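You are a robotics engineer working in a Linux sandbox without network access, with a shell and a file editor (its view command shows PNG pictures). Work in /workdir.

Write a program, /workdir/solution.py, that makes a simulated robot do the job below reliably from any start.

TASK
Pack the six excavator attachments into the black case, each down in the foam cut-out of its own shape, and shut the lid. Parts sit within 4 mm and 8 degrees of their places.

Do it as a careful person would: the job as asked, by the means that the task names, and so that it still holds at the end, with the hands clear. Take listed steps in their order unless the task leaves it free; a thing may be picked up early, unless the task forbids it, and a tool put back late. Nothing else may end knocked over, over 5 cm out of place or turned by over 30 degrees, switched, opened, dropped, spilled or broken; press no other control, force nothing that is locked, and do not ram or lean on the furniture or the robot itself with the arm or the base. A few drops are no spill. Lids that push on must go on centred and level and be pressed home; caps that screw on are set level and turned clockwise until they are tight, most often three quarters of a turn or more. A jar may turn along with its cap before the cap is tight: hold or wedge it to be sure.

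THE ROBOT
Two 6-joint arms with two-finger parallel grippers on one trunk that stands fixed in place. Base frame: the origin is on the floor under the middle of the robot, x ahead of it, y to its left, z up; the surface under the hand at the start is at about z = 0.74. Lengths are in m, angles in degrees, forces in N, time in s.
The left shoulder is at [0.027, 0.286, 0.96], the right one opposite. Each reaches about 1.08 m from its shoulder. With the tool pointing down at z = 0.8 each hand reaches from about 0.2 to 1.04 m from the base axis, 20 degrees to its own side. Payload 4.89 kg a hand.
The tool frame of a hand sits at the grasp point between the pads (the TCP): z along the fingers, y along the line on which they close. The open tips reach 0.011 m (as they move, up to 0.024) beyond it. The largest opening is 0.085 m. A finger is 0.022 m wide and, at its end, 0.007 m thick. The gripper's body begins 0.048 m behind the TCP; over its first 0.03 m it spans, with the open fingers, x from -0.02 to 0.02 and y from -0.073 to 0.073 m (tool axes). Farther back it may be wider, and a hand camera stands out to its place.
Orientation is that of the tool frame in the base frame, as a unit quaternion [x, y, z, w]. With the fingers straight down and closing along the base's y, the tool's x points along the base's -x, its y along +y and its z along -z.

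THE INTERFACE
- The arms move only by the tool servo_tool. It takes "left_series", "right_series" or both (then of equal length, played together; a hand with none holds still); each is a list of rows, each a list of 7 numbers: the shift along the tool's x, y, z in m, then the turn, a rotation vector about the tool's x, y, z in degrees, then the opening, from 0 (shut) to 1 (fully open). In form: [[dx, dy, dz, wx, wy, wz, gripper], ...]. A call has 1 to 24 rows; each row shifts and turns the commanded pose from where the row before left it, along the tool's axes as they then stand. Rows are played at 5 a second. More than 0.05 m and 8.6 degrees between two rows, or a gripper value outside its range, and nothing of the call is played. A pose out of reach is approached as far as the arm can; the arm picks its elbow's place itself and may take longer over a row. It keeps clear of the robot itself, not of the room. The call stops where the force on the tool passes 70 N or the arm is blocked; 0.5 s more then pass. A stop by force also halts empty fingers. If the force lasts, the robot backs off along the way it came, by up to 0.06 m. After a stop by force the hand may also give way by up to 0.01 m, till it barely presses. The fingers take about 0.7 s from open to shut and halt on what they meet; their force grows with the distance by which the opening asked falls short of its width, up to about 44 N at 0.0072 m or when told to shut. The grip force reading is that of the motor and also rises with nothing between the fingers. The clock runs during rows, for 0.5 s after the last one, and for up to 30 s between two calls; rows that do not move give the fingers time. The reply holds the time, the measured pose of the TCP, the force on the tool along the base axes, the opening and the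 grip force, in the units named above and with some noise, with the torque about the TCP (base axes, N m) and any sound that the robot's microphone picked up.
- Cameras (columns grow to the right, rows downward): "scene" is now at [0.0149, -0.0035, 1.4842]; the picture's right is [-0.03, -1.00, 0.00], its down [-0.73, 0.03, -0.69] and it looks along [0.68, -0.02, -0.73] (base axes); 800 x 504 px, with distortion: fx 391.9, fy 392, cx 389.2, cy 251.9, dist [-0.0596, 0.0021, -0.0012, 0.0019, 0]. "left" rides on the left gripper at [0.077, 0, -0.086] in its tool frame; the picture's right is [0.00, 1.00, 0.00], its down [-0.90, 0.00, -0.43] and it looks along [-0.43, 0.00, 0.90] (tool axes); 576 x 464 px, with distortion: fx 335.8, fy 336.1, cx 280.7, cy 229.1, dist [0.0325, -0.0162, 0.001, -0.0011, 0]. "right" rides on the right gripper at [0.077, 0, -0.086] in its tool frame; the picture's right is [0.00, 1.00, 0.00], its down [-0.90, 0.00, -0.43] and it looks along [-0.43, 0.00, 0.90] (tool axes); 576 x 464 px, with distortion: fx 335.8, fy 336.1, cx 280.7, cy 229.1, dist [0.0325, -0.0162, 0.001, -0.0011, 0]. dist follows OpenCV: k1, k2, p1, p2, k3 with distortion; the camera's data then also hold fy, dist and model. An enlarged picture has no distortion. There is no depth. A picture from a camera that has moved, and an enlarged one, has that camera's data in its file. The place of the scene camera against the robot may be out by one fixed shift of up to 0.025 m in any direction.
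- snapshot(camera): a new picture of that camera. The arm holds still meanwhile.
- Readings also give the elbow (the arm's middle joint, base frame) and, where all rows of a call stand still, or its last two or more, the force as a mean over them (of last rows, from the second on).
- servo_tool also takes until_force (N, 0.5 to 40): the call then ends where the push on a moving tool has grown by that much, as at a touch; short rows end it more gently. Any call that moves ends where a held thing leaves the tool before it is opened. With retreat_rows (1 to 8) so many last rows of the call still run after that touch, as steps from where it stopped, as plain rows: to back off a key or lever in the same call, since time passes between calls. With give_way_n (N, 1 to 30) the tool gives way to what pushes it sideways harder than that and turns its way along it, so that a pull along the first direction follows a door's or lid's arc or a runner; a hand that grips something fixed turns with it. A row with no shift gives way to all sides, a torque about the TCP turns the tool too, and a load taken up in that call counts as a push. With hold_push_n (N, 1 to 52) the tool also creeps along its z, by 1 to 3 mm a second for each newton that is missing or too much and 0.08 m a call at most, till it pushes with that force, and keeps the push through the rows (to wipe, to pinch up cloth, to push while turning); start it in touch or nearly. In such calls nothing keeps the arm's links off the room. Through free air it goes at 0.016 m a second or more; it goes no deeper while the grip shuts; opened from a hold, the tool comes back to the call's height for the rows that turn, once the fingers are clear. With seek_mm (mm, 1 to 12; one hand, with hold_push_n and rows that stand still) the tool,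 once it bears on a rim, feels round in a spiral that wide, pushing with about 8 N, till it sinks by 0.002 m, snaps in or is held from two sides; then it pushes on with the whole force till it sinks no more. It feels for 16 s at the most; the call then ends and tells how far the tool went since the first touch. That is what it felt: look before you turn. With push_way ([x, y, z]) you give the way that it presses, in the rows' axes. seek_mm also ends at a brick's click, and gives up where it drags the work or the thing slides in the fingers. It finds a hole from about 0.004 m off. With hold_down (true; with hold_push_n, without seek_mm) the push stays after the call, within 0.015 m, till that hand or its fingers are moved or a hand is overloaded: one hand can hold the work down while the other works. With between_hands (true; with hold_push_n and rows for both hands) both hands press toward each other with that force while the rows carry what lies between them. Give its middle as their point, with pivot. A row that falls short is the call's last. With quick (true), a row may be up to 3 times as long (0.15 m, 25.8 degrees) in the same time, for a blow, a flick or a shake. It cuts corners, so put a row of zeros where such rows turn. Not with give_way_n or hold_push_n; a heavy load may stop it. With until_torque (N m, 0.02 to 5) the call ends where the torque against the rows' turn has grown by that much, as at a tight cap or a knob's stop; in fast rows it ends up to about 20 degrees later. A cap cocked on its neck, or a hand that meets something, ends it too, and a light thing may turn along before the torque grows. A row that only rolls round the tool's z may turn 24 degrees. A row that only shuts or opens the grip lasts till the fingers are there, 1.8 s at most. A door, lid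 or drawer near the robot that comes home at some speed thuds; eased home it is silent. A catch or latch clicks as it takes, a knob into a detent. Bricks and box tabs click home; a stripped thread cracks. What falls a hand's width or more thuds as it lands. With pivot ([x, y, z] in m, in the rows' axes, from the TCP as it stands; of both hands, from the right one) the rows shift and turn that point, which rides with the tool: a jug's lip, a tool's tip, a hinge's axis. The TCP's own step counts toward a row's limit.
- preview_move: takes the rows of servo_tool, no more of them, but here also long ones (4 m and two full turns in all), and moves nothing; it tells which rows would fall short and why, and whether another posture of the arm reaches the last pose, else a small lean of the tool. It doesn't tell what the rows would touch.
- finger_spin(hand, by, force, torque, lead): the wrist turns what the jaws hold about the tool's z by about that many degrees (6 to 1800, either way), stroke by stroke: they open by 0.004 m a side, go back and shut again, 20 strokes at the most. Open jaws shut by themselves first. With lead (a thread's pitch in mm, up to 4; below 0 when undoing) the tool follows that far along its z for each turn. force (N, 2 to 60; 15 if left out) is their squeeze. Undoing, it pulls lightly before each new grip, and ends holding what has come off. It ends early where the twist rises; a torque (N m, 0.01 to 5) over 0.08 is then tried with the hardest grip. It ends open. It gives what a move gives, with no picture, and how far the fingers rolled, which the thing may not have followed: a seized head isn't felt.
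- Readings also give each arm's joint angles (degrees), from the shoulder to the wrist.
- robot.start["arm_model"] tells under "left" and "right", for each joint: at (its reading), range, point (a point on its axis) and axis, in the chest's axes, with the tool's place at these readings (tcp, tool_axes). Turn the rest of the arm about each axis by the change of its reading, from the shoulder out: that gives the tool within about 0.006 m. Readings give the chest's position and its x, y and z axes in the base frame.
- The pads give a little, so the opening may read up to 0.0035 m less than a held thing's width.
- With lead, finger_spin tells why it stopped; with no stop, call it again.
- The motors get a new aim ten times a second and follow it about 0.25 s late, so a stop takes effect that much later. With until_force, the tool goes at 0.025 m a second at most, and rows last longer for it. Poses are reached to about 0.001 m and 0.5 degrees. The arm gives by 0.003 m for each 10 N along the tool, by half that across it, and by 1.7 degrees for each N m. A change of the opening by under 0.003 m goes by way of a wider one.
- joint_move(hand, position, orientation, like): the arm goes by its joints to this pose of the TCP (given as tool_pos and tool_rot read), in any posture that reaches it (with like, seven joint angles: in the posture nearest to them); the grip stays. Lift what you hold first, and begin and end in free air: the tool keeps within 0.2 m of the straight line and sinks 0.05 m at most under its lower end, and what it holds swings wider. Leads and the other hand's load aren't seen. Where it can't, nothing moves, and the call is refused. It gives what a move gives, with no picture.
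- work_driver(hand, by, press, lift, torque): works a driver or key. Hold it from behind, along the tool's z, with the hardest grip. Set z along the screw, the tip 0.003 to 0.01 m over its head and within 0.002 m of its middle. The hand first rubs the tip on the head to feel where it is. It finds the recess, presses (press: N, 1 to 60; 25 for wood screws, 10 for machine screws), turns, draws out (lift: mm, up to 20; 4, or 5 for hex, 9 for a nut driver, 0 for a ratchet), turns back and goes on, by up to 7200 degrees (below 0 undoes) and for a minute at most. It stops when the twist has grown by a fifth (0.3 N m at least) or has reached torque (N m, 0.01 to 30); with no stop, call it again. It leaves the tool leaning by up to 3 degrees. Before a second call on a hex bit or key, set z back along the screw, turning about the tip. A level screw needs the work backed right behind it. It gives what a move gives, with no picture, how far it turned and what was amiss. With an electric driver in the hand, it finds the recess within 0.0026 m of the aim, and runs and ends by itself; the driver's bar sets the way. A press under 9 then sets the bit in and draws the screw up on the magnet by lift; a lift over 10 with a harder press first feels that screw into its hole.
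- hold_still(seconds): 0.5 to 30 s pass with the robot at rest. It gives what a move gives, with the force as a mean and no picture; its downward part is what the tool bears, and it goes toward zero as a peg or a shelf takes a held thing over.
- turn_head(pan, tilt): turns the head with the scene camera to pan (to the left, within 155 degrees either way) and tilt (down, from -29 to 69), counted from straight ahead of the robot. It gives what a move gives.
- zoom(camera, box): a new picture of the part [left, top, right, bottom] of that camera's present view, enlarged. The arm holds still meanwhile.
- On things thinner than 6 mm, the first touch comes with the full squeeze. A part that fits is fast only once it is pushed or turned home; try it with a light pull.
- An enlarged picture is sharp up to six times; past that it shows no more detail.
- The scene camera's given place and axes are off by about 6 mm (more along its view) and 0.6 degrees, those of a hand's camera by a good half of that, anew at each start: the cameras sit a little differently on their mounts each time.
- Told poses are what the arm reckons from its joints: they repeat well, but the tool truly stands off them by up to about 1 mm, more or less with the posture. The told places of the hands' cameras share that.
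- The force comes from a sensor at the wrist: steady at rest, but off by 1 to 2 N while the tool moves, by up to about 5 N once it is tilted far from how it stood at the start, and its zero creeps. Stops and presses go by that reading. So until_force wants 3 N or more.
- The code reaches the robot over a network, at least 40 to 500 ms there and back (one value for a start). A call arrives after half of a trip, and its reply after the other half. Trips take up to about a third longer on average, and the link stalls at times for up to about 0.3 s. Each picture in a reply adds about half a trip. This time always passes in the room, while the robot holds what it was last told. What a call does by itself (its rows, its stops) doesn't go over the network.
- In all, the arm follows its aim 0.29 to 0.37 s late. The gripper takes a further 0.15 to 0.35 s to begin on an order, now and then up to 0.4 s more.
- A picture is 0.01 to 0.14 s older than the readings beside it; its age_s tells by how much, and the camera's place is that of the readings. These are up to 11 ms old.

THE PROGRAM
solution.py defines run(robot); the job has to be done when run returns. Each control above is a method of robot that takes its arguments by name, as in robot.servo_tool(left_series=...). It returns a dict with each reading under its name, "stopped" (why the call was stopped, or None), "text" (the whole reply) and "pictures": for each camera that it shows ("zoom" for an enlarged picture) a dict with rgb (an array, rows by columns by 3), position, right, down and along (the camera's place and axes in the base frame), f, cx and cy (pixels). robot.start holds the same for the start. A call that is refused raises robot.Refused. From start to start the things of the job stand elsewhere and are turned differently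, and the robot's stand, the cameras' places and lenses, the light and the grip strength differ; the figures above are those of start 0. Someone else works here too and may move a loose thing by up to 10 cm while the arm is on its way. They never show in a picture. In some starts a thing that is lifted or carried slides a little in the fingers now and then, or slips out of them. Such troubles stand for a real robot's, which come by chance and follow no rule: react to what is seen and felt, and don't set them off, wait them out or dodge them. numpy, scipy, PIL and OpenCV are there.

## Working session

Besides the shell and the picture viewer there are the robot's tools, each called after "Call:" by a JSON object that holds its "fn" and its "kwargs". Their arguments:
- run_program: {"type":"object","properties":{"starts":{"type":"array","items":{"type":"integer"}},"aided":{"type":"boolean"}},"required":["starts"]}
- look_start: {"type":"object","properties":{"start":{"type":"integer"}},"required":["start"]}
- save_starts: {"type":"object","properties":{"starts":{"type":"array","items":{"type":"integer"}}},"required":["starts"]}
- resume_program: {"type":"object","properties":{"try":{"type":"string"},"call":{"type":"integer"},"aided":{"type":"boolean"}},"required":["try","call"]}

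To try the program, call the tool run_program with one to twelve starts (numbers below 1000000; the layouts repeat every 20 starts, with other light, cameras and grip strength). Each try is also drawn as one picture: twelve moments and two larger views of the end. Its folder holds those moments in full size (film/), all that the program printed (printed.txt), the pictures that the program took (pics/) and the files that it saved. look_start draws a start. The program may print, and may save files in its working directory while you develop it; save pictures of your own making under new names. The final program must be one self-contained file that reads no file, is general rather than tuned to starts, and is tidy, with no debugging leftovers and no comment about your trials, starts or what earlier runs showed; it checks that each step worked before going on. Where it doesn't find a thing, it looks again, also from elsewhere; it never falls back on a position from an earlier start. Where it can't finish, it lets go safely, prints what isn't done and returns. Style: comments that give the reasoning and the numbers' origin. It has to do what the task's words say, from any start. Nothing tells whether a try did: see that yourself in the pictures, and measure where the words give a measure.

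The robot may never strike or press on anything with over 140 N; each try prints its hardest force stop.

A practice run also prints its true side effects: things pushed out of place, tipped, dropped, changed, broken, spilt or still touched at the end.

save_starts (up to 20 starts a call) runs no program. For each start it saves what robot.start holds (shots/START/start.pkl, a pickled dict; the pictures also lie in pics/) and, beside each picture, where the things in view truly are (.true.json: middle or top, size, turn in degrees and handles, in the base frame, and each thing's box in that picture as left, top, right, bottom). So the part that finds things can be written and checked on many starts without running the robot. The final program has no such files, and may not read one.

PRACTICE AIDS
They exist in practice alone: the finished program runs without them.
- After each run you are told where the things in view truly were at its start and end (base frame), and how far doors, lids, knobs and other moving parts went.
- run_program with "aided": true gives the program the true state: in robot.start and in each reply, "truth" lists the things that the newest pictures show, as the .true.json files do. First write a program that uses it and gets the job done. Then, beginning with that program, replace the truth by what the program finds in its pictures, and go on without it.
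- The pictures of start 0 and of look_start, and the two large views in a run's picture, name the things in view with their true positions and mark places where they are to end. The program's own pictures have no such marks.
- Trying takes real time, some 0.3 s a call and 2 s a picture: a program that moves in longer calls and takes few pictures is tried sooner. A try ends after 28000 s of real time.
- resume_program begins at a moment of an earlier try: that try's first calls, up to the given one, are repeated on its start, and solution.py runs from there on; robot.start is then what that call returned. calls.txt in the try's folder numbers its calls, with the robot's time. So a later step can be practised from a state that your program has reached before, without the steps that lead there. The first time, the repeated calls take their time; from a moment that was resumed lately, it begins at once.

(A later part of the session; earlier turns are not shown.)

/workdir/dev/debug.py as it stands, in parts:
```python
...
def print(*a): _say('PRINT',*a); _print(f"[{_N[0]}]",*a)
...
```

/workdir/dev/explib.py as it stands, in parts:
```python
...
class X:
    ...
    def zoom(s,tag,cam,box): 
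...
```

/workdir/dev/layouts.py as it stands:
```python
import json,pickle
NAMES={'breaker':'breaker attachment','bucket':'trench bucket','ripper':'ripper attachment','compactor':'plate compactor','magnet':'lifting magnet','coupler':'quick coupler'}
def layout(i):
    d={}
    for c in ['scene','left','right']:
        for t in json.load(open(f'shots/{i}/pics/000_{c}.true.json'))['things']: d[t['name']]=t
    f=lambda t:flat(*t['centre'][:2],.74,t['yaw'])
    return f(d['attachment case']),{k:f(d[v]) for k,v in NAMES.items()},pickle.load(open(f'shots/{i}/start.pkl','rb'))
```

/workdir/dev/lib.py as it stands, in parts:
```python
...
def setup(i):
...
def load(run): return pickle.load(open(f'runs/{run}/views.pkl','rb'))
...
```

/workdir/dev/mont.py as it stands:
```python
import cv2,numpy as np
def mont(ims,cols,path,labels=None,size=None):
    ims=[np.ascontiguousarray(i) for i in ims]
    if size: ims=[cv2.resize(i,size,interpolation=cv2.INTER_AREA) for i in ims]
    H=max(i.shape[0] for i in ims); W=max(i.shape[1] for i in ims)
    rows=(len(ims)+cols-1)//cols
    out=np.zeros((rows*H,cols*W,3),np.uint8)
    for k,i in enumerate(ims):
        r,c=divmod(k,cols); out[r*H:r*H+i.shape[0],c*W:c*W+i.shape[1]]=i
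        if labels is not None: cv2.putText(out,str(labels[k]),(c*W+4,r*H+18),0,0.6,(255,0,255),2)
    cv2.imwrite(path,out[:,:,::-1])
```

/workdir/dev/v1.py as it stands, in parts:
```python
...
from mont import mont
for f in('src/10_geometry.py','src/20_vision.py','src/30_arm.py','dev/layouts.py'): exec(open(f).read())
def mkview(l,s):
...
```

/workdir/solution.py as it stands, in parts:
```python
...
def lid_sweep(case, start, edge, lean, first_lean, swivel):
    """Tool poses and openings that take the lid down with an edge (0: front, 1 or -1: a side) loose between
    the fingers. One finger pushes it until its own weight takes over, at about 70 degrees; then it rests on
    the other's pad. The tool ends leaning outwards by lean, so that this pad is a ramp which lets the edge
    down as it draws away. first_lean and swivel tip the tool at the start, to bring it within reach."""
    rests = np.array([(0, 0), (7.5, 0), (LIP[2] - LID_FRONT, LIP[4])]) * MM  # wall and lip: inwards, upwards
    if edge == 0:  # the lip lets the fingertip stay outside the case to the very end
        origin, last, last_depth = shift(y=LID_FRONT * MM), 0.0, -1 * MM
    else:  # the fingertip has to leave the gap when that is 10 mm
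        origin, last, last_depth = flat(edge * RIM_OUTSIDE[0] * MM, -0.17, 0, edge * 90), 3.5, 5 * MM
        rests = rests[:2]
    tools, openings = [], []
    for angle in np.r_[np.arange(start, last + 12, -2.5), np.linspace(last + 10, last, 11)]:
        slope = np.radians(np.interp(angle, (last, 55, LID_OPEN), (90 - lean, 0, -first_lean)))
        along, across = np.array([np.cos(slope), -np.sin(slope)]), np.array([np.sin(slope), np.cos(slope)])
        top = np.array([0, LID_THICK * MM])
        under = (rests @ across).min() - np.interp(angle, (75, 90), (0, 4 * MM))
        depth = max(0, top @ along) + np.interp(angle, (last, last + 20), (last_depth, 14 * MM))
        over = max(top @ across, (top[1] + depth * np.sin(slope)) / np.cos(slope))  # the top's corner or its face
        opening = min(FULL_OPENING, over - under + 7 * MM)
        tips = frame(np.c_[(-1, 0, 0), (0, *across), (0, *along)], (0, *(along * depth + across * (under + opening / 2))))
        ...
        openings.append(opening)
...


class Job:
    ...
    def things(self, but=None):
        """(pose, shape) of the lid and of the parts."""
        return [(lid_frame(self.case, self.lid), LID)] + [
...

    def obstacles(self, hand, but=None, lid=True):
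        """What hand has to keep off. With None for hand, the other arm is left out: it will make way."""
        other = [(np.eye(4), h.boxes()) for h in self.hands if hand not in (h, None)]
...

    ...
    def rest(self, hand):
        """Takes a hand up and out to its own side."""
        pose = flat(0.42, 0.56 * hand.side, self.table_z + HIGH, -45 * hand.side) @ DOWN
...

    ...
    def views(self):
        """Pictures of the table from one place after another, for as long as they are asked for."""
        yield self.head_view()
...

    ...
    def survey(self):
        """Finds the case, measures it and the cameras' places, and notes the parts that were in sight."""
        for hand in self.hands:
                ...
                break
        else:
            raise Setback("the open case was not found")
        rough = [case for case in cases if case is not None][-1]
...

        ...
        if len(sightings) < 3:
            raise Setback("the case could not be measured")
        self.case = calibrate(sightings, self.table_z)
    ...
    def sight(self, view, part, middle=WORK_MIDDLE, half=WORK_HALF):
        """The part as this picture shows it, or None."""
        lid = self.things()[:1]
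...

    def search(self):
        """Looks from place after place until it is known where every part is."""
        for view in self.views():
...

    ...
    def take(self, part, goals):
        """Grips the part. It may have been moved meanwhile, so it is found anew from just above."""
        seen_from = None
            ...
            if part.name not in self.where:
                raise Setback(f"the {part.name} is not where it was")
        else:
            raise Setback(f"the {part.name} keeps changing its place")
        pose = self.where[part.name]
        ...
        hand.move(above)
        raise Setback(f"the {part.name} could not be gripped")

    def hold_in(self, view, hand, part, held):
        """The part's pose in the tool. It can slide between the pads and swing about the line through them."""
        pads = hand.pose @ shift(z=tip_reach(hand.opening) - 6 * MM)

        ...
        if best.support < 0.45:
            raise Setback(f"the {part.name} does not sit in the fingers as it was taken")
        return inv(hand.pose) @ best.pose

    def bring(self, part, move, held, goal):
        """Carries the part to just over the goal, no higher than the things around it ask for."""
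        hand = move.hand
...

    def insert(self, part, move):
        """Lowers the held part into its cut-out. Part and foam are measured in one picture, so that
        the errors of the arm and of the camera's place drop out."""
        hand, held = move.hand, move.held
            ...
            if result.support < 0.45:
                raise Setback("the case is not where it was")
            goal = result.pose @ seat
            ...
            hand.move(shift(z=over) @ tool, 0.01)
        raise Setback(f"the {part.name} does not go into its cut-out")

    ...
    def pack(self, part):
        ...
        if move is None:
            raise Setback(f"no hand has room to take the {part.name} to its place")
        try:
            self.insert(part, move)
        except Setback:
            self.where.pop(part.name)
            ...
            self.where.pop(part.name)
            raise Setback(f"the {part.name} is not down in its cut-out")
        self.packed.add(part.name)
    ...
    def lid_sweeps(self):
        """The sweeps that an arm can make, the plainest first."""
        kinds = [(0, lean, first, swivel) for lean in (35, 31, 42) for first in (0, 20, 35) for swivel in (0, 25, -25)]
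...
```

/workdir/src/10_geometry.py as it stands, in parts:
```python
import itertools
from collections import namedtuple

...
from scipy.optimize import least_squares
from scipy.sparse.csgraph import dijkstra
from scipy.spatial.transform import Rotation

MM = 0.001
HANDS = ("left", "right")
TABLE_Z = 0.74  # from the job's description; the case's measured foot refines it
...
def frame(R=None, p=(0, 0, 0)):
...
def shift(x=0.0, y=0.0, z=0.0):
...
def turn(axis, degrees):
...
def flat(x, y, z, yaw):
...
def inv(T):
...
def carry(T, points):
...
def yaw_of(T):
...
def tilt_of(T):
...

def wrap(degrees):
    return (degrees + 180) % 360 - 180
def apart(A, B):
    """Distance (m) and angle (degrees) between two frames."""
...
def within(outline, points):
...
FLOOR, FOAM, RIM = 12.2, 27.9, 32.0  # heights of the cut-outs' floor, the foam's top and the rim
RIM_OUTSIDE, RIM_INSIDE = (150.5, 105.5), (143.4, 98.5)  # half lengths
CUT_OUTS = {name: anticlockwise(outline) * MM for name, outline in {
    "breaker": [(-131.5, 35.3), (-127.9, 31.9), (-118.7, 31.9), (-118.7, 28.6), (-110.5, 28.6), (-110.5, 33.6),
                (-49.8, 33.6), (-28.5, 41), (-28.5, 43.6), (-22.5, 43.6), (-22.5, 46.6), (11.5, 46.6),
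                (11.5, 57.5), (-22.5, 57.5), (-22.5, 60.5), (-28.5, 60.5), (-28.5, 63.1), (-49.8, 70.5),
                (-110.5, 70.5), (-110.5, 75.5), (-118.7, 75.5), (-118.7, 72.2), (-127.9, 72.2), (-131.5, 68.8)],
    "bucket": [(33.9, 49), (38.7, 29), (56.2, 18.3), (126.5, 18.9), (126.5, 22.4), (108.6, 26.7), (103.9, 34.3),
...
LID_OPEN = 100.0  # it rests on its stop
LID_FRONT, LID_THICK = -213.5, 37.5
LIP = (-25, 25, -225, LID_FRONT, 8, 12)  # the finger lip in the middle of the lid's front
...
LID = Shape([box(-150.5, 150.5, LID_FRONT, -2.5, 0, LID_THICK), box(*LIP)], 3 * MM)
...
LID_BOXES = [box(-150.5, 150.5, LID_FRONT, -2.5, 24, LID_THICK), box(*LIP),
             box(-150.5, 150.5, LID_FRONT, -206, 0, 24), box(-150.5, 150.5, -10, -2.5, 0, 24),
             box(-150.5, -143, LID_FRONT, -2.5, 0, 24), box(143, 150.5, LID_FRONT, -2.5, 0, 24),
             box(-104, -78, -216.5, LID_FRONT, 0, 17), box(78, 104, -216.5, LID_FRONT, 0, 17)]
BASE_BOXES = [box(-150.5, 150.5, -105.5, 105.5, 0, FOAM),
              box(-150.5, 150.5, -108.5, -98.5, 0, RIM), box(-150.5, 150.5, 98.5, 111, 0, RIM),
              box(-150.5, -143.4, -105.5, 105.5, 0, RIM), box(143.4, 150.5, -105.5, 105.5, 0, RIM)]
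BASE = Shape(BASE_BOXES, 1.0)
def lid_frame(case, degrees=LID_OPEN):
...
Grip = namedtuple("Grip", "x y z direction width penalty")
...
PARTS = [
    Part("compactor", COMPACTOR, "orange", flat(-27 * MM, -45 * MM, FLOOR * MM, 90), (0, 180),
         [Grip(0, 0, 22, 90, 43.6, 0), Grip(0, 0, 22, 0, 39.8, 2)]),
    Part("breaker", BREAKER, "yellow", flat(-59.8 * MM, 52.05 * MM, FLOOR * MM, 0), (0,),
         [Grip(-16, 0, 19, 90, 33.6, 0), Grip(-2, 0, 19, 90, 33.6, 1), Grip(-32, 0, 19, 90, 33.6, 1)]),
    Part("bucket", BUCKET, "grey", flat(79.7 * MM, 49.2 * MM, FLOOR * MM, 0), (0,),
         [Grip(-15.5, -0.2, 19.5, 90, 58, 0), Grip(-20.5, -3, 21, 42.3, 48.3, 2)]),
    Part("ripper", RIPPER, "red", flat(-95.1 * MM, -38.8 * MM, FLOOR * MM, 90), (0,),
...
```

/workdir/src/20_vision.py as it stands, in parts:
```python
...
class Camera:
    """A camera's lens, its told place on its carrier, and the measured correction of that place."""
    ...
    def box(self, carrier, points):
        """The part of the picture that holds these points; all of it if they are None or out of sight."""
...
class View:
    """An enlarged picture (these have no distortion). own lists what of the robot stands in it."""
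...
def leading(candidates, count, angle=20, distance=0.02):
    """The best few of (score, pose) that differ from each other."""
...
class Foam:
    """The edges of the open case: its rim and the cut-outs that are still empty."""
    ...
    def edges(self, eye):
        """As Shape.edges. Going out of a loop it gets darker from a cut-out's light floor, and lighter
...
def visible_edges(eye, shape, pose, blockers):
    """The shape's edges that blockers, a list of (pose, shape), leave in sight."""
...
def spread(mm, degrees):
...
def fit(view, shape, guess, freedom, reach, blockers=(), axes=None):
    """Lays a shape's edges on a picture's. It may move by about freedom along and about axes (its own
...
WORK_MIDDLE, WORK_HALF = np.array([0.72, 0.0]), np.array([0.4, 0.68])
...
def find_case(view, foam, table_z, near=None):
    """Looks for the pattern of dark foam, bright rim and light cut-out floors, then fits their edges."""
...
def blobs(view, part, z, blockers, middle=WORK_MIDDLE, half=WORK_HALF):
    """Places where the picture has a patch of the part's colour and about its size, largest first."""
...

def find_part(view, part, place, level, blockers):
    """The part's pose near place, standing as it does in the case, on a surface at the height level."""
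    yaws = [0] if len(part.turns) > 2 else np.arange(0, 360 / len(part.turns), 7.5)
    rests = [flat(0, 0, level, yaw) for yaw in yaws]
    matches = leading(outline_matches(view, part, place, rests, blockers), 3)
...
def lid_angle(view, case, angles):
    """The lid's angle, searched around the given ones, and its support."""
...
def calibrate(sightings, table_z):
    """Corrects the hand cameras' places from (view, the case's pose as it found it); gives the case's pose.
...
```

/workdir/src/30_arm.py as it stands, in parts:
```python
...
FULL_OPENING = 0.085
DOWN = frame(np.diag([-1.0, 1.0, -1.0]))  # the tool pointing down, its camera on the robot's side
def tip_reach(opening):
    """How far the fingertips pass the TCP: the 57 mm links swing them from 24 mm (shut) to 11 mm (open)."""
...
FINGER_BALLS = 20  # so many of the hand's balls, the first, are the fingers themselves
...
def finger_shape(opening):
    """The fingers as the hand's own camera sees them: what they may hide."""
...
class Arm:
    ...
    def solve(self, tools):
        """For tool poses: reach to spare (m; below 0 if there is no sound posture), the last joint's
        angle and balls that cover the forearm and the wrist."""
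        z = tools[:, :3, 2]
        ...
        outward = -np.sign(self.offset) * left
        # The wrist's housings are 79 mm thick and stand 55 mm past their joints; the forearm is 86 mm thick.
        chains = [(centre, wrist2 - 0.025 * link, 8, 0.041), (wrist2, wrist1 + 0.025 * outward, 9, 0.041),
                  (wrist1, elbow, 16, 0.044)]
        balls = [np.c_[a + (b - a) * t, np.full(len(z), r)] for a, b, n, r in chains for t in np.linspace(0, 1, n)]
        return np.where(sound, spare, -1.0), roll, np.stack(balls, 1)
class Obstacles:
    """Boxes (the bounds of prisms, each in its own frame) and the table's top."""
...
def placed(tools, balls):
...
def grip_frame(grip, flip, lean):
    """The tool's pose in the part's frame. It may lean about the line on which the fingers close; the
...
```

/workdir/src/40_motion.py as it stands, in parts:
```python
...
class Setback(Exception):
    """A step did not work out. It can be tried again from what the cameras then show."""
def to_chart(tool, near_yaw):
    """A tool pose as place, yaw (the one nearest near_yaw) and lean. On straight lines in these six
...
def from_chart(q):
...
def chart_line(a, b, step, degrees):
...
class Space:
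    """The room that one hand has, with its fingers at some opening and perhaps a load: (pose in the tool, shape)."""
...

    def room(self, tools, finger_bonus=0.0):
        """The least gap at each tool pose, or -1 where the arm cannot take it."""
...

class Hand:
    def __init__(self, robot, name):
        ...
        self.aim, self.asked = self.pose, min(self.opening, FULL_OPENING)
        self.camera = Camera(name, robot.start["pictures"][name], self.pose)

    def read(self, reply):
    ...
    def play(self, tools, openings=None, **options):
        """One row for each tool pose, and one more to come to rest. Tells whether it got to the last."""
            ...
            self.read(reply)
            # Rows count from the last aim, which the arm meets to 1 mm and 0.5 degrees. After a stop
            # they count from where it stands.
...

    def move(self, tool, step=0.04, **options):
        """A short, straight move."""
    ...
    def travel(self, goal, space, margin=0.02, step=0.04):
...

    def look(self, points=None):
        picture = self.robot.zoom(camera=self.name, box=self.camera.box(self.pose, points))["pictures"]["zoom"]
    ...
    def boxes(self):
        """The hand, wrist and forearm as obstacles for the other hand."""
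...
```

```bash
cd /workdir && cat > dev/g1.py <<'E'
exec(open('dev/lib.py').read())
def surf(shape):
    out=[]
    for p in shape.prisms:
        c=p.corners; rng=np.random.default_rng(0)
        for nrm,off in zip(p.normals,p.offsets):
            f=c[np.abs(c@nrm-off)<1e-6]; w=rng.dirichlet(np.ones(len(f))*.35,1500); out+= [w@f,f]
    return np.vstack(out+[shape.points])
for part in PARTS:
    P=surf(part.shape)
    for g in part.grips+([Grip(-16.2,-8.65,21,42.3,48.3,2)] if part.name=='bucket' else []):
        for lean in (0,15,-15,30,-30):
            G=grip_frame(g,0,lean)@shift(z=tip_reach(g.width*MM)); q=carry(inv(G),P)/MM
            s=''
            for dx in (0,-2,2):
                m=(np.abs(q[:,0]-dx)<11)&(q[:,2]<0)&(q[:,2]>-37.5); y=q[m]
                hi,lo=y[:,1].max(),y[:,1].min()
                s+=f' | w {hi-lo:.1f} mid {(hi+lo)/2:.1f}'
                if dx==0:
                    for c in (y[y[:,1]>hi-.3],y[y[:,1]<lo+.3]): s+=f' x[{c[:,0].min():.0f},{c[:,0].max():.0f}] z[{c[:,2].min():.0f},{c[:,2].max():.0f}]'
            print(part.name[:5],tuple(g)[:5],lean,s)
E
python3 dev/g1.py
```

```text
compa (0, 0, 22, 90, 43.6) 0  | w 43.6 mid 0.0 x[-11,11] z[-12,-0] x[-11,11] z[-12,-0] | w 43.6 mid 0.0 | w 43.6 mid 0.0
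compa (0, 0, 22, 90, 43.6) 15  | w 43.6 mid 0.0 x[-11,11] z[-13,-0] x[-11,11] z[-13,-0] | w 43.6 mid 0.0 | w 43.6 mid 0.0
compa (0, 0, 22, 90, 43.6) -15  | w 43.6 mid 0.0 x[-11,11] z[-12,-0] x[-11,11] z[-13,-0] | w 43.6 mid 0.0 | w 43.6 mid 0.0
compa (0, 0, 22, 90, 43.6) 30  | w 43.6 mid 0.0 x[-11,11] z[-14,-0] x[-11,11] z[-14,-0] | w 43.6 mid 0.0 | w 43.6 mid 0.0
compa (0, 0, 22, 90, 43.6) -30  | w 43.6 mid 0.0 x[-11,11] z[-14,-0] x[-11,11] z[-14,-0] | w 43.6 mid 0.0 | w 43.6 mid 0.0
compa (0, 0, 22, 0, 39.8) 0  | w 39.8 mid 0.0 x[-11,11] z[-12,-9] x[-11,11] z[-12,-9] | w 39.8 mid -0.0 | w 39.8 mid 0.0
compa (0, 0, 22, 0, 39.8) 15  | w 39.8 mid -0.0 x[-11,11] z[-13,-4] x[-11,11] z[-13,-4] | w 39.8 mid -0.0 | w 39.8 mid 0.0
compa (0, 0, 22, 0, 39.8) -15  | w 39.8 mid 0.0 x[-11,11] z[-13,-4] x[-11,11] z[-13,-4] | w 39.8 mid -0.0 | w 39.8 mid 0.0
compa (0, 0, 22, 0, 39.8) 30  | w 39.8 mid -0.0 x[-11,11] z[-14,-0] x[-11,11] z[-14,-0] | w 39.8 mid -0.0 | w 39.8 mid -0.0
compa (0, 0, 22, 0, 39.8) -30  | w 39.8 mid 0.0 x[-11,11] z[-14,-0] x[-11,11] z[-14,-0] | w 39.8 mid 0.0 | w 39.8 mid 0.0
break (-16, 0, 19, 90, 33.6) 0  | w 33.6 mid 0.0 x[-11,11] z[-12,-0] x[-11,11] z[-12,-0] | w 33.6 mid 0.0 | w 33.6 mid 0.0
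break (-16, 0, 19, 90, 33.6) 15  | w 33.6 mid 0.0 x[-11,11] z[-12,-0] x[-11,11] z[-12,-0] | w 33.6 mid 0.0 | w 33.6 mid 0.0
break (-16, 0, 19, 90, 33.6) -15  | w 33.6 mid 0.0 x[-11,10] z[-12,-0] x[-11,11] z[-12,-0] | w 33.6 mid 0.0 | w 33.6 mid 0.0
break (-16, 0, 19, 90, 33.6) 30  | w 33.6 mid 0.0 x[-11,11] z[-14,-0] x[-11,11] z[-14,-0] | w 33.6 mid 0.0 | w 33.6 mid 0.0
break (-16, 0, 19, 90, 33.6) -30  | w 33.6 mid 0.0 x[-11,11] z[-14,-0] x[-11,11] z[-14,-0] | w 33.6 mid 0.0 | w 33.6 mid 0.0
break (-2, 0, 19, 90, 33.6) 0  | w 33.6 mid 0.0 x[-11,11] z[-12,-0] x[-11,11] z[-12,-0] | w 33.6 mid 0.0 | w 33.6 mid 0.0
break (-2, 0, 19, 90, 33.6) 15  | w 33.6 mid 0.0 x[-11,11] z[-12,-0] x[-11,11] z[-12,-0] | w 33.6 mid 0.0 | w 33.6 mid 0.0
break (-2, 0, 19, 90, 33.6) -15  | w 33.6 mid 0.0 x[-11,11] z[-12,-0] x[-11,11] z[-12,-0] | w 33.6 mid 0.0 | w 33.6 mid 0.0
break (-2, 0, 19, 90, 33.6) 30  | w 33.6 mid 0.0 x[-11,11] z[-12,-0] x[-11,11] z[-12,-0] | w 33.6 mid 0.0 | w 33.6 mid 0.0
break (-2, 0, 19, 90, 33.6) -30  | w 33.6 mid 0.0 x[-11,11] z[-14,-0] x[-11,11] z[-14,-0] | w 33.6 mid 0.0 | w 33.6 mid 0.0
break (-32, 0, 19, 90, 33.6) 0  | w 33.6 mid 0.0 x[-11,11] z[-12,-0] x[-11,11] z[-12,-0] | w 33.6 mid 0.0 | w 33.6 mid 0.0
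break (-32, 0, 19, 90, 33.6) 15  | w 33.6 mid 0.0 x[-11,11] z[-12,-0] x[-11,11] z[-12,-0] | w 33.6 mid 0.0 | w 33.6 mid 0.0
break (-32, 0, 19, 90, 33.6) -15  | w 33.6 mid 0.0 x[-11,11] z[-12,-0] x[-11,11] z[-12,-0] | w 33.6 mid 0.0 | w 33.6 mid 0.0
break (-32, 0, 19, 90, 33.6) 30  | w 33.6 mid 0.0 x[-11,11] z[-14,-0] x[-11,11] z[-13,-0] | w 33.6 mid 0.0 | w 33.6 mid 0.0
break (-32, 0, 19, 90, 33.6) -30  | w 33.6 mid 0.0 x[-11,11] z[-14,-0] x[-10,11] z[-14,-0] | w 33.6 mid 0.0 | w 33.6 mid 0.0
bucke (-15.5, -0.2, 19.5, 90, 58) 0  | w 58.0 mid 0.0 x[-8,11] z[-9,-5] x[-11,8] z[-14,-0] | w 58.0 mid 0.0 | w 58.0 mid 0.0
bucke (-15.5, -0.2, 19.5, 90, 58) 15  | w 58.0 mid 0.0 x[-7,11] z[-8,-0] x[-10,11] z[-15,-0] | w 58.0 mid 0.0 | w 58.0 mid 0.0
bucke (-15.5, -0.2, 19.5, 90, 58) -15  | w 58.0 mid 0.0 x[-9,11] z[-10,-1] x[-11,8] z[-13,-0] | w 58.0 mid 0.0 | w 58.0 mid 0.0
bucke (-15.5, -0.2, 19.5, 90, 58) 30  | w 58.0 mid 0.0 x[-7,8] z[-7,-0] x[-11,11] z[-16,-0] | w 58.0 mid 0.0 | w 58.0 mid 0.0
bucke (-15.5, -0.2, 19.5, 90, 58) -30  | w 58.0 mid 0.0 x[-7,11] z[-11,-0] x[-11,9] z[-12,-0] | w 58.0 mid 0.0 | w 58.0 mid 0.0
bucke (-20.5, -3, 21, 42.3, 48.3) 0  | w 55.6 mid 3.0 x[11,11] z[-8,-4] x[0,2] z[-13,-0] | w 53.8 mid 2.1 | w 56.3 mid 3.4
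bucke (-20.5, -3, 21, 42.3, 48.3) 15  | w 55.2 mid 2.8 x[11,11] z[-1,-0] x[1,5] z[-9,-0] | w 53.5 mid 2.0 | w 56.1 mid 3.3
bucke (-20.5, -3, 21, 42.3, 48.3) -15  | w 56.2 mid 3.3 x[10,11] z[-8,-5] x[-2,2] z[-10,-0] | w 55.3 mid 2.9 | w 56.3 mid 3.4
bucke (-20.5, -3, 21, 42.3, 48.3) 30  | w 48.2 mid -0.7 x[-11,11] z[-14,-0] x[2,5] z[-6,-0] | w 48.2 mid -0.7 | w 48.2 mid -0.7
bucke (-20.5, -3, 21, 42.3, 48.3) -30  | w 56.3 mid 3.4 x[10,11] z[-9,-6] x[-3,2] z[-7,-0] | w 55.8 mid 3.1 | w 56.3 mid 3.4
bucke (-16.2, -8.65, 21, 42.3, 48.3) 0  | w 48.2 mid -0.0 x[-11,11] z[-13,-0] x[8,9] z[-13,-0] | w 48.2 mid -0.0 | w 48.2 mid -0.0
bucke (-16.2, -8.65, 21, 42.3, 48.3) 15  | w 48.2 mid -0.0 x[-11,11] z[-13,-0] x[8,11] z[-8,-0] | w 48.2 mid -0.0 | w 48.2 mid -0.0
bucke (-16.2, -8.65, 21, 42.3, 48.3) -15  | w 48.2 mid -0.0 x[-11,11] z[-13,-0] x[5,9] z[-12,-0] | w 48.2 mid -0.0 | w 52.0 mid 1.8
bucke (-16.2, -8.65, 21, 42.3, 48.3) 30  | w 48.2 mid -0.0 x[-11,11] z[-14,-0] x[9,11] z[-2,-0] | w 47.9 mid 0.1 | w 48.2 mid -0.0
bucke (-16.2, -8.65, 21, 42.3, 48.3) -30  | w 48.2 mid -0.0 x[-11,11] z[-14,-0] x[3,10] z[-11,-0] | w 48.2 mid -0.0 | w 54.0 mid 2.8
rippe (-31.1, 4.85, 19, 90, 39.5) 0  | w 39.5 mid 0.0 x[-3,3] z[-13,-0] x[-3,3] z[-13,-0] | w 39.5 mid 0.0 | w 39.5 mid 0.0
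rippe (-31.1, 4.85, 19, 90, 39.5) 15  | w 39.5 mid 0.0 x[-3,5] z[-11,-0] x[-3,5] z[-11,-0] | w 39.5 mid 0.0 | w 39.5 mid 0.0
rippe (-31.1, 4.85, 19, 90, 39.5) -15  | w 39.5 mid 0.0 x[-5,3] z[-11,-0] x[-5,3] z[-11,-0] | w 39.5 mid 0.0 | w 39.5 mid 0.0
rippe (-31.1, 4.85, 19, 90, 39.5) 30  | w 39.5 mid 0.0 x[-3,6] z[-8,-0] x[-3,6] z[-8,-0] | w 39.5 mid 0.0 | w 39.5 mid 0.0
rippe (-31.1, 4.85, 19, 90, 39.5) -30  | w 39.5 mid 0.0 x[-6,3] z[-8,-0] x[-6,3] z[-8,-0] | w 39.5 mid 0.0 | w 39.5 mid 0.0
rippe (7.7, 10.8, 18.5, 88.7, 22.5) 0  | w 22.7 mid -0.2 x[-7,11] z[-9,-0] x[10,11] z[-9,-2] | w 22.8 mid -0.2 | w 23.1 mid -0.4
rippe (7.7, 10.8, 18.5, 88.7, 22.5) 15  | w 22.8 mid -0.2 x[-7,11] z[-8,-0] x[-11,-10] z[-9,-7] | w 23.5 mid -0.6 | w 22.9 mid -0.3
rippe (7.7, 10.8, 18.5, 88.7, 22.5) -15  | w 23.1 mid -0.4 x[-8,11] z[-9,-0] x[10,11] z[-9,-3] | w 22.7 mid -0.2 | w 23.8 mid -0.8
rippe (7.7, 10.8, 18.5, 88.7, 22.5) 30  | w 23.3 mid -0.5 x[-7,6] z[-6,-0] x[-11,-10] z[-10,-10] | w 24.1 mid -0.9 | w 22.5 mid -0.1
rippe (7.7, 10.8, 18.5, 88.7, 22.5) -30  | w 23.7 mid -0.7 x[-7,11] z[-10,-0] x[10,11] z[-10,-8] | w 23.1 mid -0.4 | w 24.4 mid -1.0
coupl (1.7, 3.6, 20, -21.1, 50) 0  | w 50.0 mid 0.4 x[-2,9] z[-11,-7] x[-11,6] z[-11,-7] | w 50.0 mid 0.4 | w 50.0 mid 0.4
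coupl (1.7, 3.6, 20, -21.1, 50) 15  | w 50.0 mid 0.4 x[-1,11] z[-8,-1] x[-11,8] z[-11,-2] | w 51.2 mid 1.0 | w 50.0 mid 0.4
coupl (1.7, 3.6, 20, -21.1, 50) -15  | w 50.0 mid 0.4 x[-4,8] z[-10,-3] x[-11,5] z[-10,-1] | w 50.0 mid 0.4 | w 50.0 mid 0.4
coupl (1.7, 3.6, 20, -21.1, 50) 30  | w 50.7 mid 0.7 x[-11,-11] z[-9,-9] x[-11,8] z[-13,-0] | w 52.0 mid 1.4 | w 50.0 mid 0.4
coupl (1.7, 3.6, 20, -21.1, 50) -30  | w 50.0 mid 0.4 x[-4,7] z[-9,-0] x[-11,5] z[-8,-0] | w 50.0 mid 0.4 | w 50.0 mid 0.4
coupl (10.5, 0.05, 22, 90, 41.7) 0  | w 41.7 mid -0.0 x[-3,11] z[-9,-4] x[-11,2] z[-6,-0] | w 41.7 mid -0.0 | w 41.7 mid 0.0
coupl (10.5, 0.05, 22, 90, 41.7) 15  | w 41.7 mid -0.0 x[-2,11] z[-7,-0] x[-11,2] z[-6,-0] | w 41.7 mid -0.0 | w 41.7 mid -0.0
coupl (10.5, 0.05, 22, 90, 41.7) -15  | w 41.7 mid -0.0 x[-4,11] z[-9,-1] x[-11,2] z[-3,-0] | w 41.7 mid -0.0 | w 41.7 mid 0.0
coupl (10.5, 0.05, 22, 90, 41.7) 30  | w 41.7 mid -0.0 x[-3,7] z[-5,-0] x[-11,1] z[-6,-0] | w 41.7 mid -0.0 | w 41.7 mid -0.0
coupl (10.5, 0.05, 22, 90, 41.7) -30  | w 41.7 mid -0.0 x[-4,11] z[-10,-0] x[-1,1] z[-1,-0] | w 41.7 mid -0.0 | w 41.7 mid 0.0
coupl (-12.5, 0.05, 22, 90, 41.7) 0  | w 41.7 mid 0.0 x[-11,3] z[-9,-4] x[-1,11] z[-6,-0] | w 41.7 mid 0.0 | w 41.7 mid -0.0
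coupl (-12.5, 0.05, 22, 90, 41.7) 15  | w 41.7 mid 0.0 x[-11,4] z[-9,-1] x[-1,11] z[-3,-0] | w 41.7 mid 0.0 | w 41.7 mid -0.0
coupl (-12.5, 0.05, 22, 90, 41.7) -15  | w 41.7 mid -0.0 x[-11,2] z[-7,-0] x[-2,11] z[-6,-0] | w 41.7 mid -0.0 | w 41.7 mid -0.0
coupl (-12.5, 0.05, 22, 90, 41.7) 30  | w 41.7 mid 0.0 x[-11,4] z[-10,-0] x[-1,1] z[-1,-0] | w 41.7 mid 0.0 | w 41.7 mid -0.0
coupl (-12.5, 0.05, 22, 90, 41.7) -30  | w 41.7 mid -0.0 x[-7,3] z[-4,-0] x[-1,11] z[-6,-0] | w 41.7 mid -0.0 | w 41.7 mid -0.0
magne (0, 0, 27, 0, 22.1) 0  | w 22.1 mid 0.0 x[-2,2] z[-10,-0] x[-2,2] z[-10,-0] | w 22.1 mid 0.0 | w 22.1 mid 0.0
magne (0, 0, 27, 0, 22.1) 15  | w 22.1 mid 0.0 x[-2,3] z[-7,-0] x[-2,3] z[-7,-0] | w 22.1 mid 0.0 | w 22.1 mid 0.0
magne (0, 0, 27, 0, 22.1) -15  | w 22.1 mid 0.0 x[-3,2] z[-7,-0] x[-3,2] z[-7,-0] | w 22.1 mid 0.0 | w 22.1 mid 0.0
magne (0, 0, 27, 0, 22.1) 30  | w 22.1 mid 0.0 x[-2,4] z[-5,-0] x[-2,4] z[-5,-0] | w 22.1 mid 0.0 | w 22.1 mid 0.0
magne (0, 0, 27, 0, 22.1) -30  | w 22.1 mid 0.0 x[-4,2] z[-5,-0] x[-4,2] z[-5,-0] | w 22.1 mid 0.0 | w 22.1 mid 0.0
```

```bash
cd /workdir && cp -r src src_v1 && python3 - <<'E'
p='src/10_geometry.py'; s=open(p).read()
s=s.replace("Grip(-20.5, -3, 21, 42.3, 48.3, 2)","Grip(-16.2, -8.65, 21, 42.3, 48.3, 4)")
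s=s.replace('''def wrap(degrees):''','''def level(T, z):
    return flat(*T[:2, 3], z, yaw_of(T))


def wrap(degrees):''')
s=s.replace("from scipy.sparse.csgraph import dijkstra","from scipy.sparse import csr_matrix\nfrom scipy.sparse.csgraph import dijkstra")
open(p,'w').write(s)
p='src/20_vision.py'; s=open(p).read()
s=s.replace("def find_part(view, part, place, level, blockers):","def find_part(view, part, place, z, blockers):").replace("on a surface at the height level.","on a surface at the height z.").replace("flat(0, 0, level, yaw)","flat(0, 0, z, yaw)")
open(p,'w').write(s)
p='src/30_arm.py'; s=open(p).read()
old=s[s.index("        # The wrist's housings are 79"):s.index("        balls = [np.c_[a + (b - a) * t")]
new='''        # Generous radii, since the wrist's sensor does not feel what these links touch: the housings
        # are 79 to 116 mm thick and stand 55 mm past their joints.
        chains = [(centre, wrist2 - 0.02 * link, 8, 0.048), (wrist2, wrist1 + 0.02 * outward, 9, 0.05),
                  (wrist1, elbow, 16, 0.061), (elbow, elbow - 0.16 * outward, 4, 0.065)]
'''
s=s.replace(old,new).replace("balls that cover the forearm and the wrist.","balls that cover the wrist, the forearm and the elbow.")
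open(p,'w').write(s)

p='src/40_motion.py'; s=open(p).read()
old=s[s.index("    def room(self, tools, finger_bonus"):s.index("class Hand:")]
new='''    def gaps(self, tools):
        """At each tool pose: the fingers' gap, that of all the rest, the reach to spare and the last joint's angle."""
        tools = np.reshape(tools, (-1, 4, 4))
        spare, roll, links = self.arm.solve(tools)
        gaps = self.obstacles.room(np.concatenate([placed(tools, self.balls), links], 1), 0.06)
        return gaps[:, :FINGER_BALLS].min(1), gaps[:, FINGER_BALLS:].min(1), spare, roll

    def room(self, tools):
        """The least gap at each tool pose, or -1 where the arm cannot take it."""
        fingers, rest, spare, _ = self.gaps(tools)
        return np.where(spare > 3 * MM, np.minimum(fingers, rest), -1.0)

    def strain(self, tools):
        """How awkward each tool pose is, from 0 to infinite. The fingers are placed to 1 mm and may come that
        near to things; the rest needs 7 mm and should have 20. Spare reach leaves room for corrections."""
        fingers, rest, spare, roll = self.gaps(tools)
        cost = (np.maximum(0, 5 - fingers / MM) + np.maximum(0, 20 - rest / MM) * 0.6
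                + np.maximum(0, 35 - spare / MM) * 0.2 + (roll / 130) ** 2)
        return np.where((fingers > 1 * MM) & (rest > 7 * MM) & (spare > 6 * MM), cost, np.inf).reshape(np.shape(tools)[:-2])

    def chart(self, tool):
        """The last joint does not turn full circle, so the yaw is counted the way that it turns."""
        return to_chart(tool, self.arm.solve(tool[None])[1][0])

    def route(self, start, goal, margin):
        """Corners, in the chart, of a short and low way that keeps margin off everything; None if there is none.
        Near ends that have less room it keeps as much as they have."""
        ends = np.array([self.chart(start), self.chart(goal)])
        end_room = np.maximum(self.room([start, goal]), -0.01) - 1.5 * MM

        def clear(q):
            away = np.linalg.norm(q[:, None, :3] - ends[:, :3], axis=2)
            return self.room(from_chart(q)) >= np.minimum(margin, (end_room + 0.1 * away).min(1))

        def straight(a, b):
            return clear(chart_line(a, b, 0.012, 5)[1:]).all()
        if straight(*ends):
            return ends
        # The way is sought among places over and behind both ends and on a grid, each in three attitudes.
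        places = [tool[:3, 3] + (0, 0, up) - back * tool[:3, 2] for tool in (start, goal)
                  for up, back in ((0.015, 0), (0.03, 0), (0.06, 0), (0.12, 0), (0, 0.04), (0, 0.1), (0, 0.2))]
        low = max(ends[:, 2].min(), self.obstacles.table_z + 0.08)
        heights = np.r_[low, low + 0.03, self.obstacles.table_z + np.array([0.17, 0.25, 0.33, 0.41])]
        places += itertools.product(np.arange(0.35, 1.0, 0.08), np.arange(-0.48, 0.5, 0.08), heights)
        nodes = np.array([np.r_[place, q[3:]] for q in (*ends, ends.mean(0)) for place in places])
        nodes = np.r_[ends, nodes[clear(nodes)]]
        pairs = cKDTree(nodes[:, :3]).query_pairs(0.125, output_type="ndarray")
        d = np.abs(nodes[pairs[:, 0]] - nodes[pairs[:, 1]])
        keep = (d[:, :3].sum(1) < 1e-6) | (d[:, 3:].sum(1) < 1e-6) | (pairs[:, 0] < 2)
        pairs = np.r_[pairs[keep], [(end, k) for end in (0, 1) for k in range(2, len(nodes))
                                    if 0.125 < np.linalg.norm(nodes[k, :3] - ends[end, :3]) < 0.25] or np.zeros((0, 2), int)]
        d = np.abs(nodes[pairs[:, 0]] - nodes[pairs[:, 1]])
        # Height costs extra, since what slips out falls that far.
        graph = csr_matrix((np.linalg.norm(d[:, :3], axis=1) + 2 * d[:, 2] + d[:, 3:].sum(1) / 2000 + 0.005, pairs.T),
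                           (len(nodes),) * 2)
        checked = set()
        while True:
            before = dijkstra(graph, directed=False, indices=0, return_predecessors=True)[1]
            if before[1] < 0:
                return None
            path = [1]
            while path[0]:
                path.insert(0, before[path[0]])
            legs = {tuple(sorted(leg)) for leg in zip(path, path[1:])} - checked
            checked |= legs
            blocked = [leg for leg in legs if not straight(*nodes[list(leg)])]
            if not blocked:
                break
            for leg in blocked:
                graph[leg] = np.inf
        corners = [0]
        while corners[-1] < len(path) - 1:
            at = corners[-1]
            corners.append(next(k for k in range(len(path) - 1, at, -1) if k == at + 1 or straight(nodes[path[at]], nodes[path[k]])))
        return nodes[path][corners]


'''
s=s.replace(old,new)
old=s[s.index("            # Rows count from the last aim"):s.index("    def move(self, tool")]
new='''            # Rows count from the last aim, which the arm meets to 1 mm and 0.5 degrees. If it is
            # farther off, or was stopped, the aim is taken from the readings.
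            distance, angle = apart(self.pose, self.aim)
            self.aim = frame((self.pose if angle > 0.7 else self.aim)[:3, :3],
                             (self.pose if distance > 1.3 * MM or reply["stopped"] else self.aim)[:3, 3])
            if reply["stopped"] or distance > 0.012 or angle > 3 or "leant on" in reply["text"]:
                return False
        return True

'''
s=s.replace(old,new)
s=s.replace('''    def look(self, points=None):''','''    def holding(self):
        """Shut fingers that are still apart have a part between them: the thinnest hold is 22 mm."""
        return self.asked == 0 and self.opening > 8 * MM

    def look(self, points=None):''')
open(p,'w').write(s)
p='src/10_geometry.py'; s=open(p).read()
s=s.replace("from scipy.spatial.transform","from scipy.spatial import cKDTree\nfrom scipy.spatial.transform")
open(p,'w').write(s)
E
cat > src/50_job.py <<'E'


# ------------------------------------------------------------------ the job

HIGH = 0.41  # over the table: the hands are then 13 cm above the open lid
STAND_OFF = 0.055  # from a grip back to where the hand looks at the part; the tips are over the tallest part
REACH_IN, LET_GO = 14 * MM, 6 * MM  # how much wider than a part the fingers go round it and leave it
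LEANS = (0, 5, -5, 10, -10, 15, -15, 20, -20, 25, -25, 30, -30)
RELAY_COST = 7.0  # setting a part down to take it anew counts as much as a gap of 8 mm in place of 20
# Places from which a hand looks over its half of the table: x, y to its own side, height, lean to the middle.
LOOKOUTS = [(0.66, 0.34, HIGH, 0), (0.66, 0.17, HIGH, 10), (0.8, 0.33, 0.34, 12), (0.48, 0.2, HIGH, 0),
            (0.55, 0.48, HIGH, 0)]

# A way to move a part: the tool's poses at both ends, the part's pose in the tool, and whether it is
# only set down on the table, to be taken anew.
Move = namedtuple("Move", "cost hand grip pick place held relay")


def lid_sweep(case, start, edge, lean, first_lean, swivel):
    """Tool poses and openings that take the lid down with an edge (0: front, 1 or -1: a side) loose between
    the fingers. One finger pushes it until its own weight takes over, at about 70 degrees; then it rests on
    the other's pad. The tool ends leaning outwards by lean, so that this pad is a ramp which lets the edge
    down as it draws away. first_lean and swivel tip the tool at the start, to bring it within reach."""
    rests = np.array([(0, 0), (7.5, 0), (LIP[2] - LID_FRONT, LIP[4])]) * MM  # wall and lip: inwards, upwards
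    if edge == 0:  # the lip lets the fingertip stay outside the case to the very end
        origin, last, last_depth = shift(y=LID_FRONT * MM), 0.0, -1 * MM
    else:  # the fingertip has to leave the gap when that is 10 mm
        origin, last, last_depth = flat(edge * RIM_OUTSIDE[0] * MM, -0.17, 0, edge * 90), 3.5, 5 * MM
        rests = rests[:2]
    tools, openings = [], []
    # The last rows are 1 mm long, so that the lid comes home without a thud.
    for angle in np.r_[np.arange(start, last + 11, -2.5), last + np.arange(10, 3, -1), last + np.linspace(3, 0, 13)]:
        slope = np.radians(np.interp(angle, (last, 55, LID_OPEN), (90 - lean, 0, -first_lean)))
        along, across = np.array([np.cos(slope), -np.sin(slope)]), np.array([np.sin(slope), np.cos(slope)])
        top = np.array([0, LID_THICK * MM])
        under = (rests @ across).min() - np.interp(angle, (75, 90), (0, 4 * MM))
        depth = max(0, top @ along) + np.interp(angle, (last, last + 20), (last_depth, 14 * MM))
        over = max(top @ across, (top[1] + depth * np.sin(slope)) / np.cos(slope))  # the top's corner or its face
        opening = min(FULL_OPENING, over - under + 7 * MM)
        tips = frame(np.c_[(-1, 0, 0), (0, *across), (0, *along)], (0, *(along * depth + across * (under + opening / 2))))
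        aside = turn("z", swivel * np.sin(np.radians(min(angle, 90))) ** 2)
        tools.append(lid_frame(case, angle) @ origin @ aside @ tips @ shift(z=-tip_reach(opening)))
        openings.append(opening)
    outwards = -(case @ origin)[:3, 1]
    tools += [shift(*outwards * away) @ tools[-1] for away in np.arange(1, 17) * 1 * MM]
    return np.array(tools), np.array(openings + openings[-1:] * 16)


class Job:
    def __init__(self, robot):
        self.robot = robot
        self.hands = [Hand(robot, name) for name in HANDS]
        self.head = Camera("scene", robot.start["pictures"]["scene"])
        self.table_z, self.case, self.lid = TABLE_Z, None, LID_OPEN
        self.packed = set()
        self.where = {}  # the poses of the other parts, as last seen
        self.trodden = []  # places where parts have lain: there is table under and between them
        self.failures = Counter()  # of (part, hand, grip)

    # -------------------------------------------------------------- what stands where

    def things(self, but=None):
        """(pose, shape) of the lid and of the parts."""
        poses = {**self.where, **{p.name: self.case @ p.seat for p in PARTS if p.name in self.packed}}
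        return [(lid_frame(self.case, self.lid), LID)] + [
            (poses[p.name], p.shape) for p in PARTS if p.name in poses and p is not but]

    def obstacles(self, hand, but=None, lid=True):
        """What hand has to keep off. With None for hand, the other arm is left out: it will make way."""
        other = [(np.eye(4), h.boxes()) for h in self.hands if hand not in (h, None)]
        if self.case is None:  # then anything up to the lid's height may be anywhere
            return Obstacles(self.table_z + 0.27, other)
        return Obstacles(self.table_z, other + [(self.case, BASE_BOXES)]
                         + [(lid_frame(self.case, self.lid), LID_BOXES)] * lid
                         + [(pose, shape.prisms) for pose, shape in self.things(but)[1:]])

    def space(self, hand, but=None, load=None):
        return Space(hand.arm, self.obstacles(hand, but), hand.opening, load)

    def foam(self):
        return Foam(name for name in CUT_OUTS if name not in self.packed)

    def in_case(self, place):
        return (np.abs(carry(inv(self.case), (*place[:2], 0))[:2]) < np.array(RIM_OUTSIDE) * MM).all()

    def rest(self, hand):
        """Takes a hand up and out to its own side."""
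        pose = flat(0.42, 0.56 * hand.side, self.table_z + HIGH, -45 * hand.side) @ DOWN
        if apart(hand.pose, pose)[0] > 0.02:
            hand.travel(pose, self.space(hand), 0.03, 0.048)

    def make_way(self, hand):
        for other in self.hands:
            if other is not hand:
                self.rest(other)

    # -------------------------------------------------------------- looking

    def head_view(self):
        corners = [(*(WORK_MIDDLE + (WORK_HALF - 0.06) * s), self.table_z + z)
                   for s in itertools.product((1, -1), repeat=2) for z in (0, 0.05)]
        picture = self.robot.zoom(camera="scene", box=self.head.box(np.eye(4), corners))["pictures"]["zoom"]
        return View(picture, self.head)

    def table_views(self):
        """Pictures of the table from one place after another, for as long as they are asked for."""
        yield self.head_view()
        for x, y, height, lean in LOOKOUTS:
            for hand in self.hands:
                pose = flat(x, y * hand.side, self.table_z + height, -90 * hand.side) @ DOWN @ turn("y", -lean)
                if y < 0.3 or self.case is not None:
                    self.make_way(hand)
                space = self.space(hand)
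                if space.room(pose)[0] > 0.025:
                    hand.travel(pose, space, 0.03, 0.048)
                    yield hand.look()

    def case_views(self, hand):
        """Up to three pictures of the case, with all its foam in sight and the hand turned as many ways as can be."""
        self.make_way(hand)
        foam, space, best = Foam(CUT_OUTS), self.space(hand), {}
        for yaw, lean, distance in itertools.product(range(-150, 151, 30), (0, 15, -15), (0.29, 0.36)):
            tool = turn("z", yaw) @ DOWN @ turn("y", lean)
            camera = tool @ hand.camera.mount
            # The foam goes a little above the picture's middle, clear of the fingers.
            tool[:3, 3] = carry(self.case, (0, 0, FOAM * MM)) - carry(camera, (0, -0.12 * distance, distance))
            if space.room(tool)[0] > 0.045:
                eye = (tool @ hand.camera.mount)[:3, 3]
                points = visible_edges(eye, foam, self.case, [self.things()[0], (tool, finger_shape(hand.opening))])[0]
                pixels = hand.camera.pixels(tool, carry(self.case, points))
                shown = ((pixels > 0) & (pixels < hand.camera.size)).all(1).sum()
                share = shown / len(foam.edges(carry(inv(self.case), eye))[0]) - 0.3 * distance
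                if yaw not in best or share > best[yaw][0]:
                    best[yaw] = share, tool

        def merit(yaws):
            return min(best[yaw][0] for yaw in yaws) - abs(np.exp(1j * np.radians(yaws)).mean())
        for yaw in sorted(max(itertools.combinations(best, min(3, len(best))), key=merit) if best else (),
                          key=lambda yaw: yaw * hand.side):
            hand.travel(best[yaw][1], self.space(hand), 0.04, 0.048)
            yield hand.look(carry(self.case, BASE.corners * (1.3, 1.4, 1)))

    def all_case_views(self):
        """The hand that is nearer to the case looks first."""
        for hand in sorted(self.hands, key=lambda h: apart(h.pose, self.case)[0]):
            yield from self.case_views(hand)

    def case_in(self, view, near=None):
        result = find_case(view, self.foam(), self.table_z, near)
        return result.pose if result.support > 0.55 and result.seen > 200 else None

    def follow_case(self, view, blockers):
        """The case's pose as a close picture shows it. It is light and may have been nudged."""
        def trial(x=0, y=0):
            return fit(view, self.foam(), self.case @ shift(x * MM, y * MM), spread((1.5, 1.5, 0.5), (0.1, 0.1, 0.5)),
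                       3 * MM, blockers)
        best = trial()
        if best.support < 0.7 or apart(best.pose, self.case)[0] > 2 * MM:
            other = max(itertools.starmap(trial, itertools.product((-8, -4, 0, 4, 8), repeat=2)), key=lambda f: f.support)
            best = other if other.support > best.support + 0.06 else best
        if best.support < 0.5:
            raise Setback("the case is not where it was")
        if apart(best.pose, self.case)[0] > 2 * MM:
            self.case = level(best.pose, self.table_z)
        return best.pose

    def survey(self):
        """Finds the case, measures it and the cameras' places, and notes the parts that were in sight."""
        for hand in self.hands:
            hand.move(shift(z=max(0.0, self.table_z + HIGH - hand.pose[2, 3])) @ hand.aim)
        views, cases = [], []
        for view in self.table_views():
            views.append(view)
            cases.append(self.case_in(view))
            if len(views) >= 3 and any(case is not None for case in cases):
                break
        else:
            raise Setback("the open case was not found")
        self.case = level([case for case in cases if case is not None][-1], self.table_z)
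        sightings = []
        for view in self.all_case_views():
            case = self.case_in(view, self.case)
            if case is not None:
                sightings.append((view, fit(view, self.foam(), case, spread(5, 2), 2 * MM, self.things()).pose))
        if len(sightings) < 3:
            raise Setback("the case could not be measured")
        self.case = calibrate(sightings, self.table_z)
        self.table_z = self.case[2, 3]
        if cases[0] is not None:
            self.head.fix = inv(views[0].told) @ self.case @ inv(cases[0]) @ views[0].pose
        for part in PARTS:
            finds = [find for find in (self.sight(view, part) for view in views) if find]
            if finds:
                self.where[part.name] = max(finds, key=lambda f: f.likeness + f.support).pose

    def sight(self, view, part, middle=WORK_MIDDLE, half=WORK_HALF):
        """The part as this picture shows it, or None."""
        lid = self.things()[:1]
        blockers = lid + [(self.case, BASE)] * (part.colour == "grey")
        finds = [find_part(view, part, place, self.table_z + self.in_case(place) * FOAM * MM, blockers)
                 for place in blobs(view, part, self.table_z + 0.025, blockers, middle, half)[:4]]
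        finds = [f for f in finds if f and f.likeness > 0.65 and f.support > 0.5]
        return max(finds, key=lambda f: f.likeness + f.support, default=None)

    def lost(self):
        return [part for part in PARTS if part.name not in self.packed and part.name not in self.where]

    def note_lost(self, view):
        for part in self.lost():
            find = self.sight(view, part)
            if find:
                self.where[part.name] = find.pose

    def search(self):
        """Looks from place after place until it is known where every part is."""
        for view in self.table_views():
            self.note_lost(view)
            if not self.lost():
                return

    def seated(self, view, case, part):
        """Whether the picture shows the part down in its cut-out, within the 4 mm and 8 degrees asked for."""
        seat = case @ part.seat
        result = fit(view, part.shape, seat, spread(1.5, (2, 2, 3)), 3 * MM, self.things(part) + [(case, BASE)])
        distance, angle = apart(result.pose, seat)
        return result.support > 0.55 and distance < 3.2 * MM and (tilt_of(result.pose) if part.name == "magnet" else angle) < 6

    def review(self):
        """Looks where the case stands now and which parts are down in it."""
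        confirmed = None
        for view in self.all_case_views():
            case = self.case_in(view, self.case)
            if case is not None:
                self.case = level(case, self.table_z)
                confirmed = (confirmed or set()) | {
                    part.name for part in PARTS if part.name not in self.where and self.seated(view, case, part)}
                if confirmed >= self.packed:
                    break
        if confirmed is None:
            raise Setback("the case is not where it was")
        self.packed = confirmed
        self.note_lost(view)

    # -------------------------------------------------------------- choosing a move

    def rate(self, part, pose, taking):
        """For each hand, grip, flip and lean: the tool's pose to take the part from pose or to leave it
        there, and how awkward that is."""
        obstacles, tools, costs = self.obstacles(None, part), [], []
        for hand, grip in itertools.product(self.hands, part.grips):
            space = Space(hand.arm, obstacles, grip.width * MM + (REACH_IN if taking else LET_GO))
            grips = np.array([grip_frame(grip, flip, lean) for flip in (0, 180) for lean in LEANS])
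            at = np.array([pose @ turn("z", t) @ grips for t in part.turns])
            stages = [at, shift(z=0.02) @ at, at @ shift(z=-STAND_OFF) if taking else shift(z=0.04) @ at]
            cost = space.strain(stages).max(0)
            best = cost.argmin(0), np.arange(len(grips))
            tools += list(at[best])
            costs += list(cost[best])
        return np.array(tools), np.array(costs)

    def spots(self, part):
        """Poses on free table, where both hands reach well, in which the part could be set down."""
        known = np.r_[self.trodden or np.zeros((0, 2)), carry(self.case, BASE.corners * 0.8)[:, :2],
                      [pose[:2, 3] for pose in self.where.values()]]
        grid = np.array(list(itertools.product(np.arange(0.4, 0.9, 0.02), np.arange(-0.5, 0.5, 0.02))))
        grid = grid[within(cv2.convexHull(known.astype(np.float32))[:, 0], grid)]
        # A ball on the table stands for the part; it keeps 25 mm from other things, for the fingers.
        radius = np.linalg.norm(part.shape.corners[:, :2], axis=1).max() + 0.025
        obstacles = self.obstacles(None, part)
        obstacles.table_z = 0.0
        grid = grid[obstacles.room(np.c_[grid, np.tile((self.table_z + 0.03, radius), (len(grid), 1))]) > 0]
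        places = leading([(-abs(y) - max(x, 0.55), shift(x, y, self.table_z)) for x, y in grid], 6, distance=0.09)
        yaws = [0] if len(part.turns) > 2 else np.arange(0, 360 / len(part.turns), 45)
        return [place @ turn("z", yaw) for _, place in places for yaw in yaws]

    def choose(self, part, relay=True):
        """The best way to take the part to its cut-out, or to a spot from which that goes better; or None."""
        holds = list(itertools.product(self.hands, part.grips, (0, 180), LEANS))
        # Leaning pads touch less of the part.
        own = np.array([grip.penalty + lean ** 2 / 150 + 4 * self.failures[part.name, hand.name, grip]
                        for hand, grip, _, lean in holds])
        picks, to_pick = self.rate(part, self.where[part.name], True)
        for k, (hand, *_) in enumerate(holds):  # a hand keeps to its own side, and to where it already stands
            distance, angle = apart(picks[k] @ shift(z=-STAND_OFF), hand.pose)
            to_pick[k] += own[k] + 2 - 4 * hand.side * picks[k, 1, 3] - 1.5 * (distance < 0.03 and angle < 12)

        def best(places, costs, by_relay):
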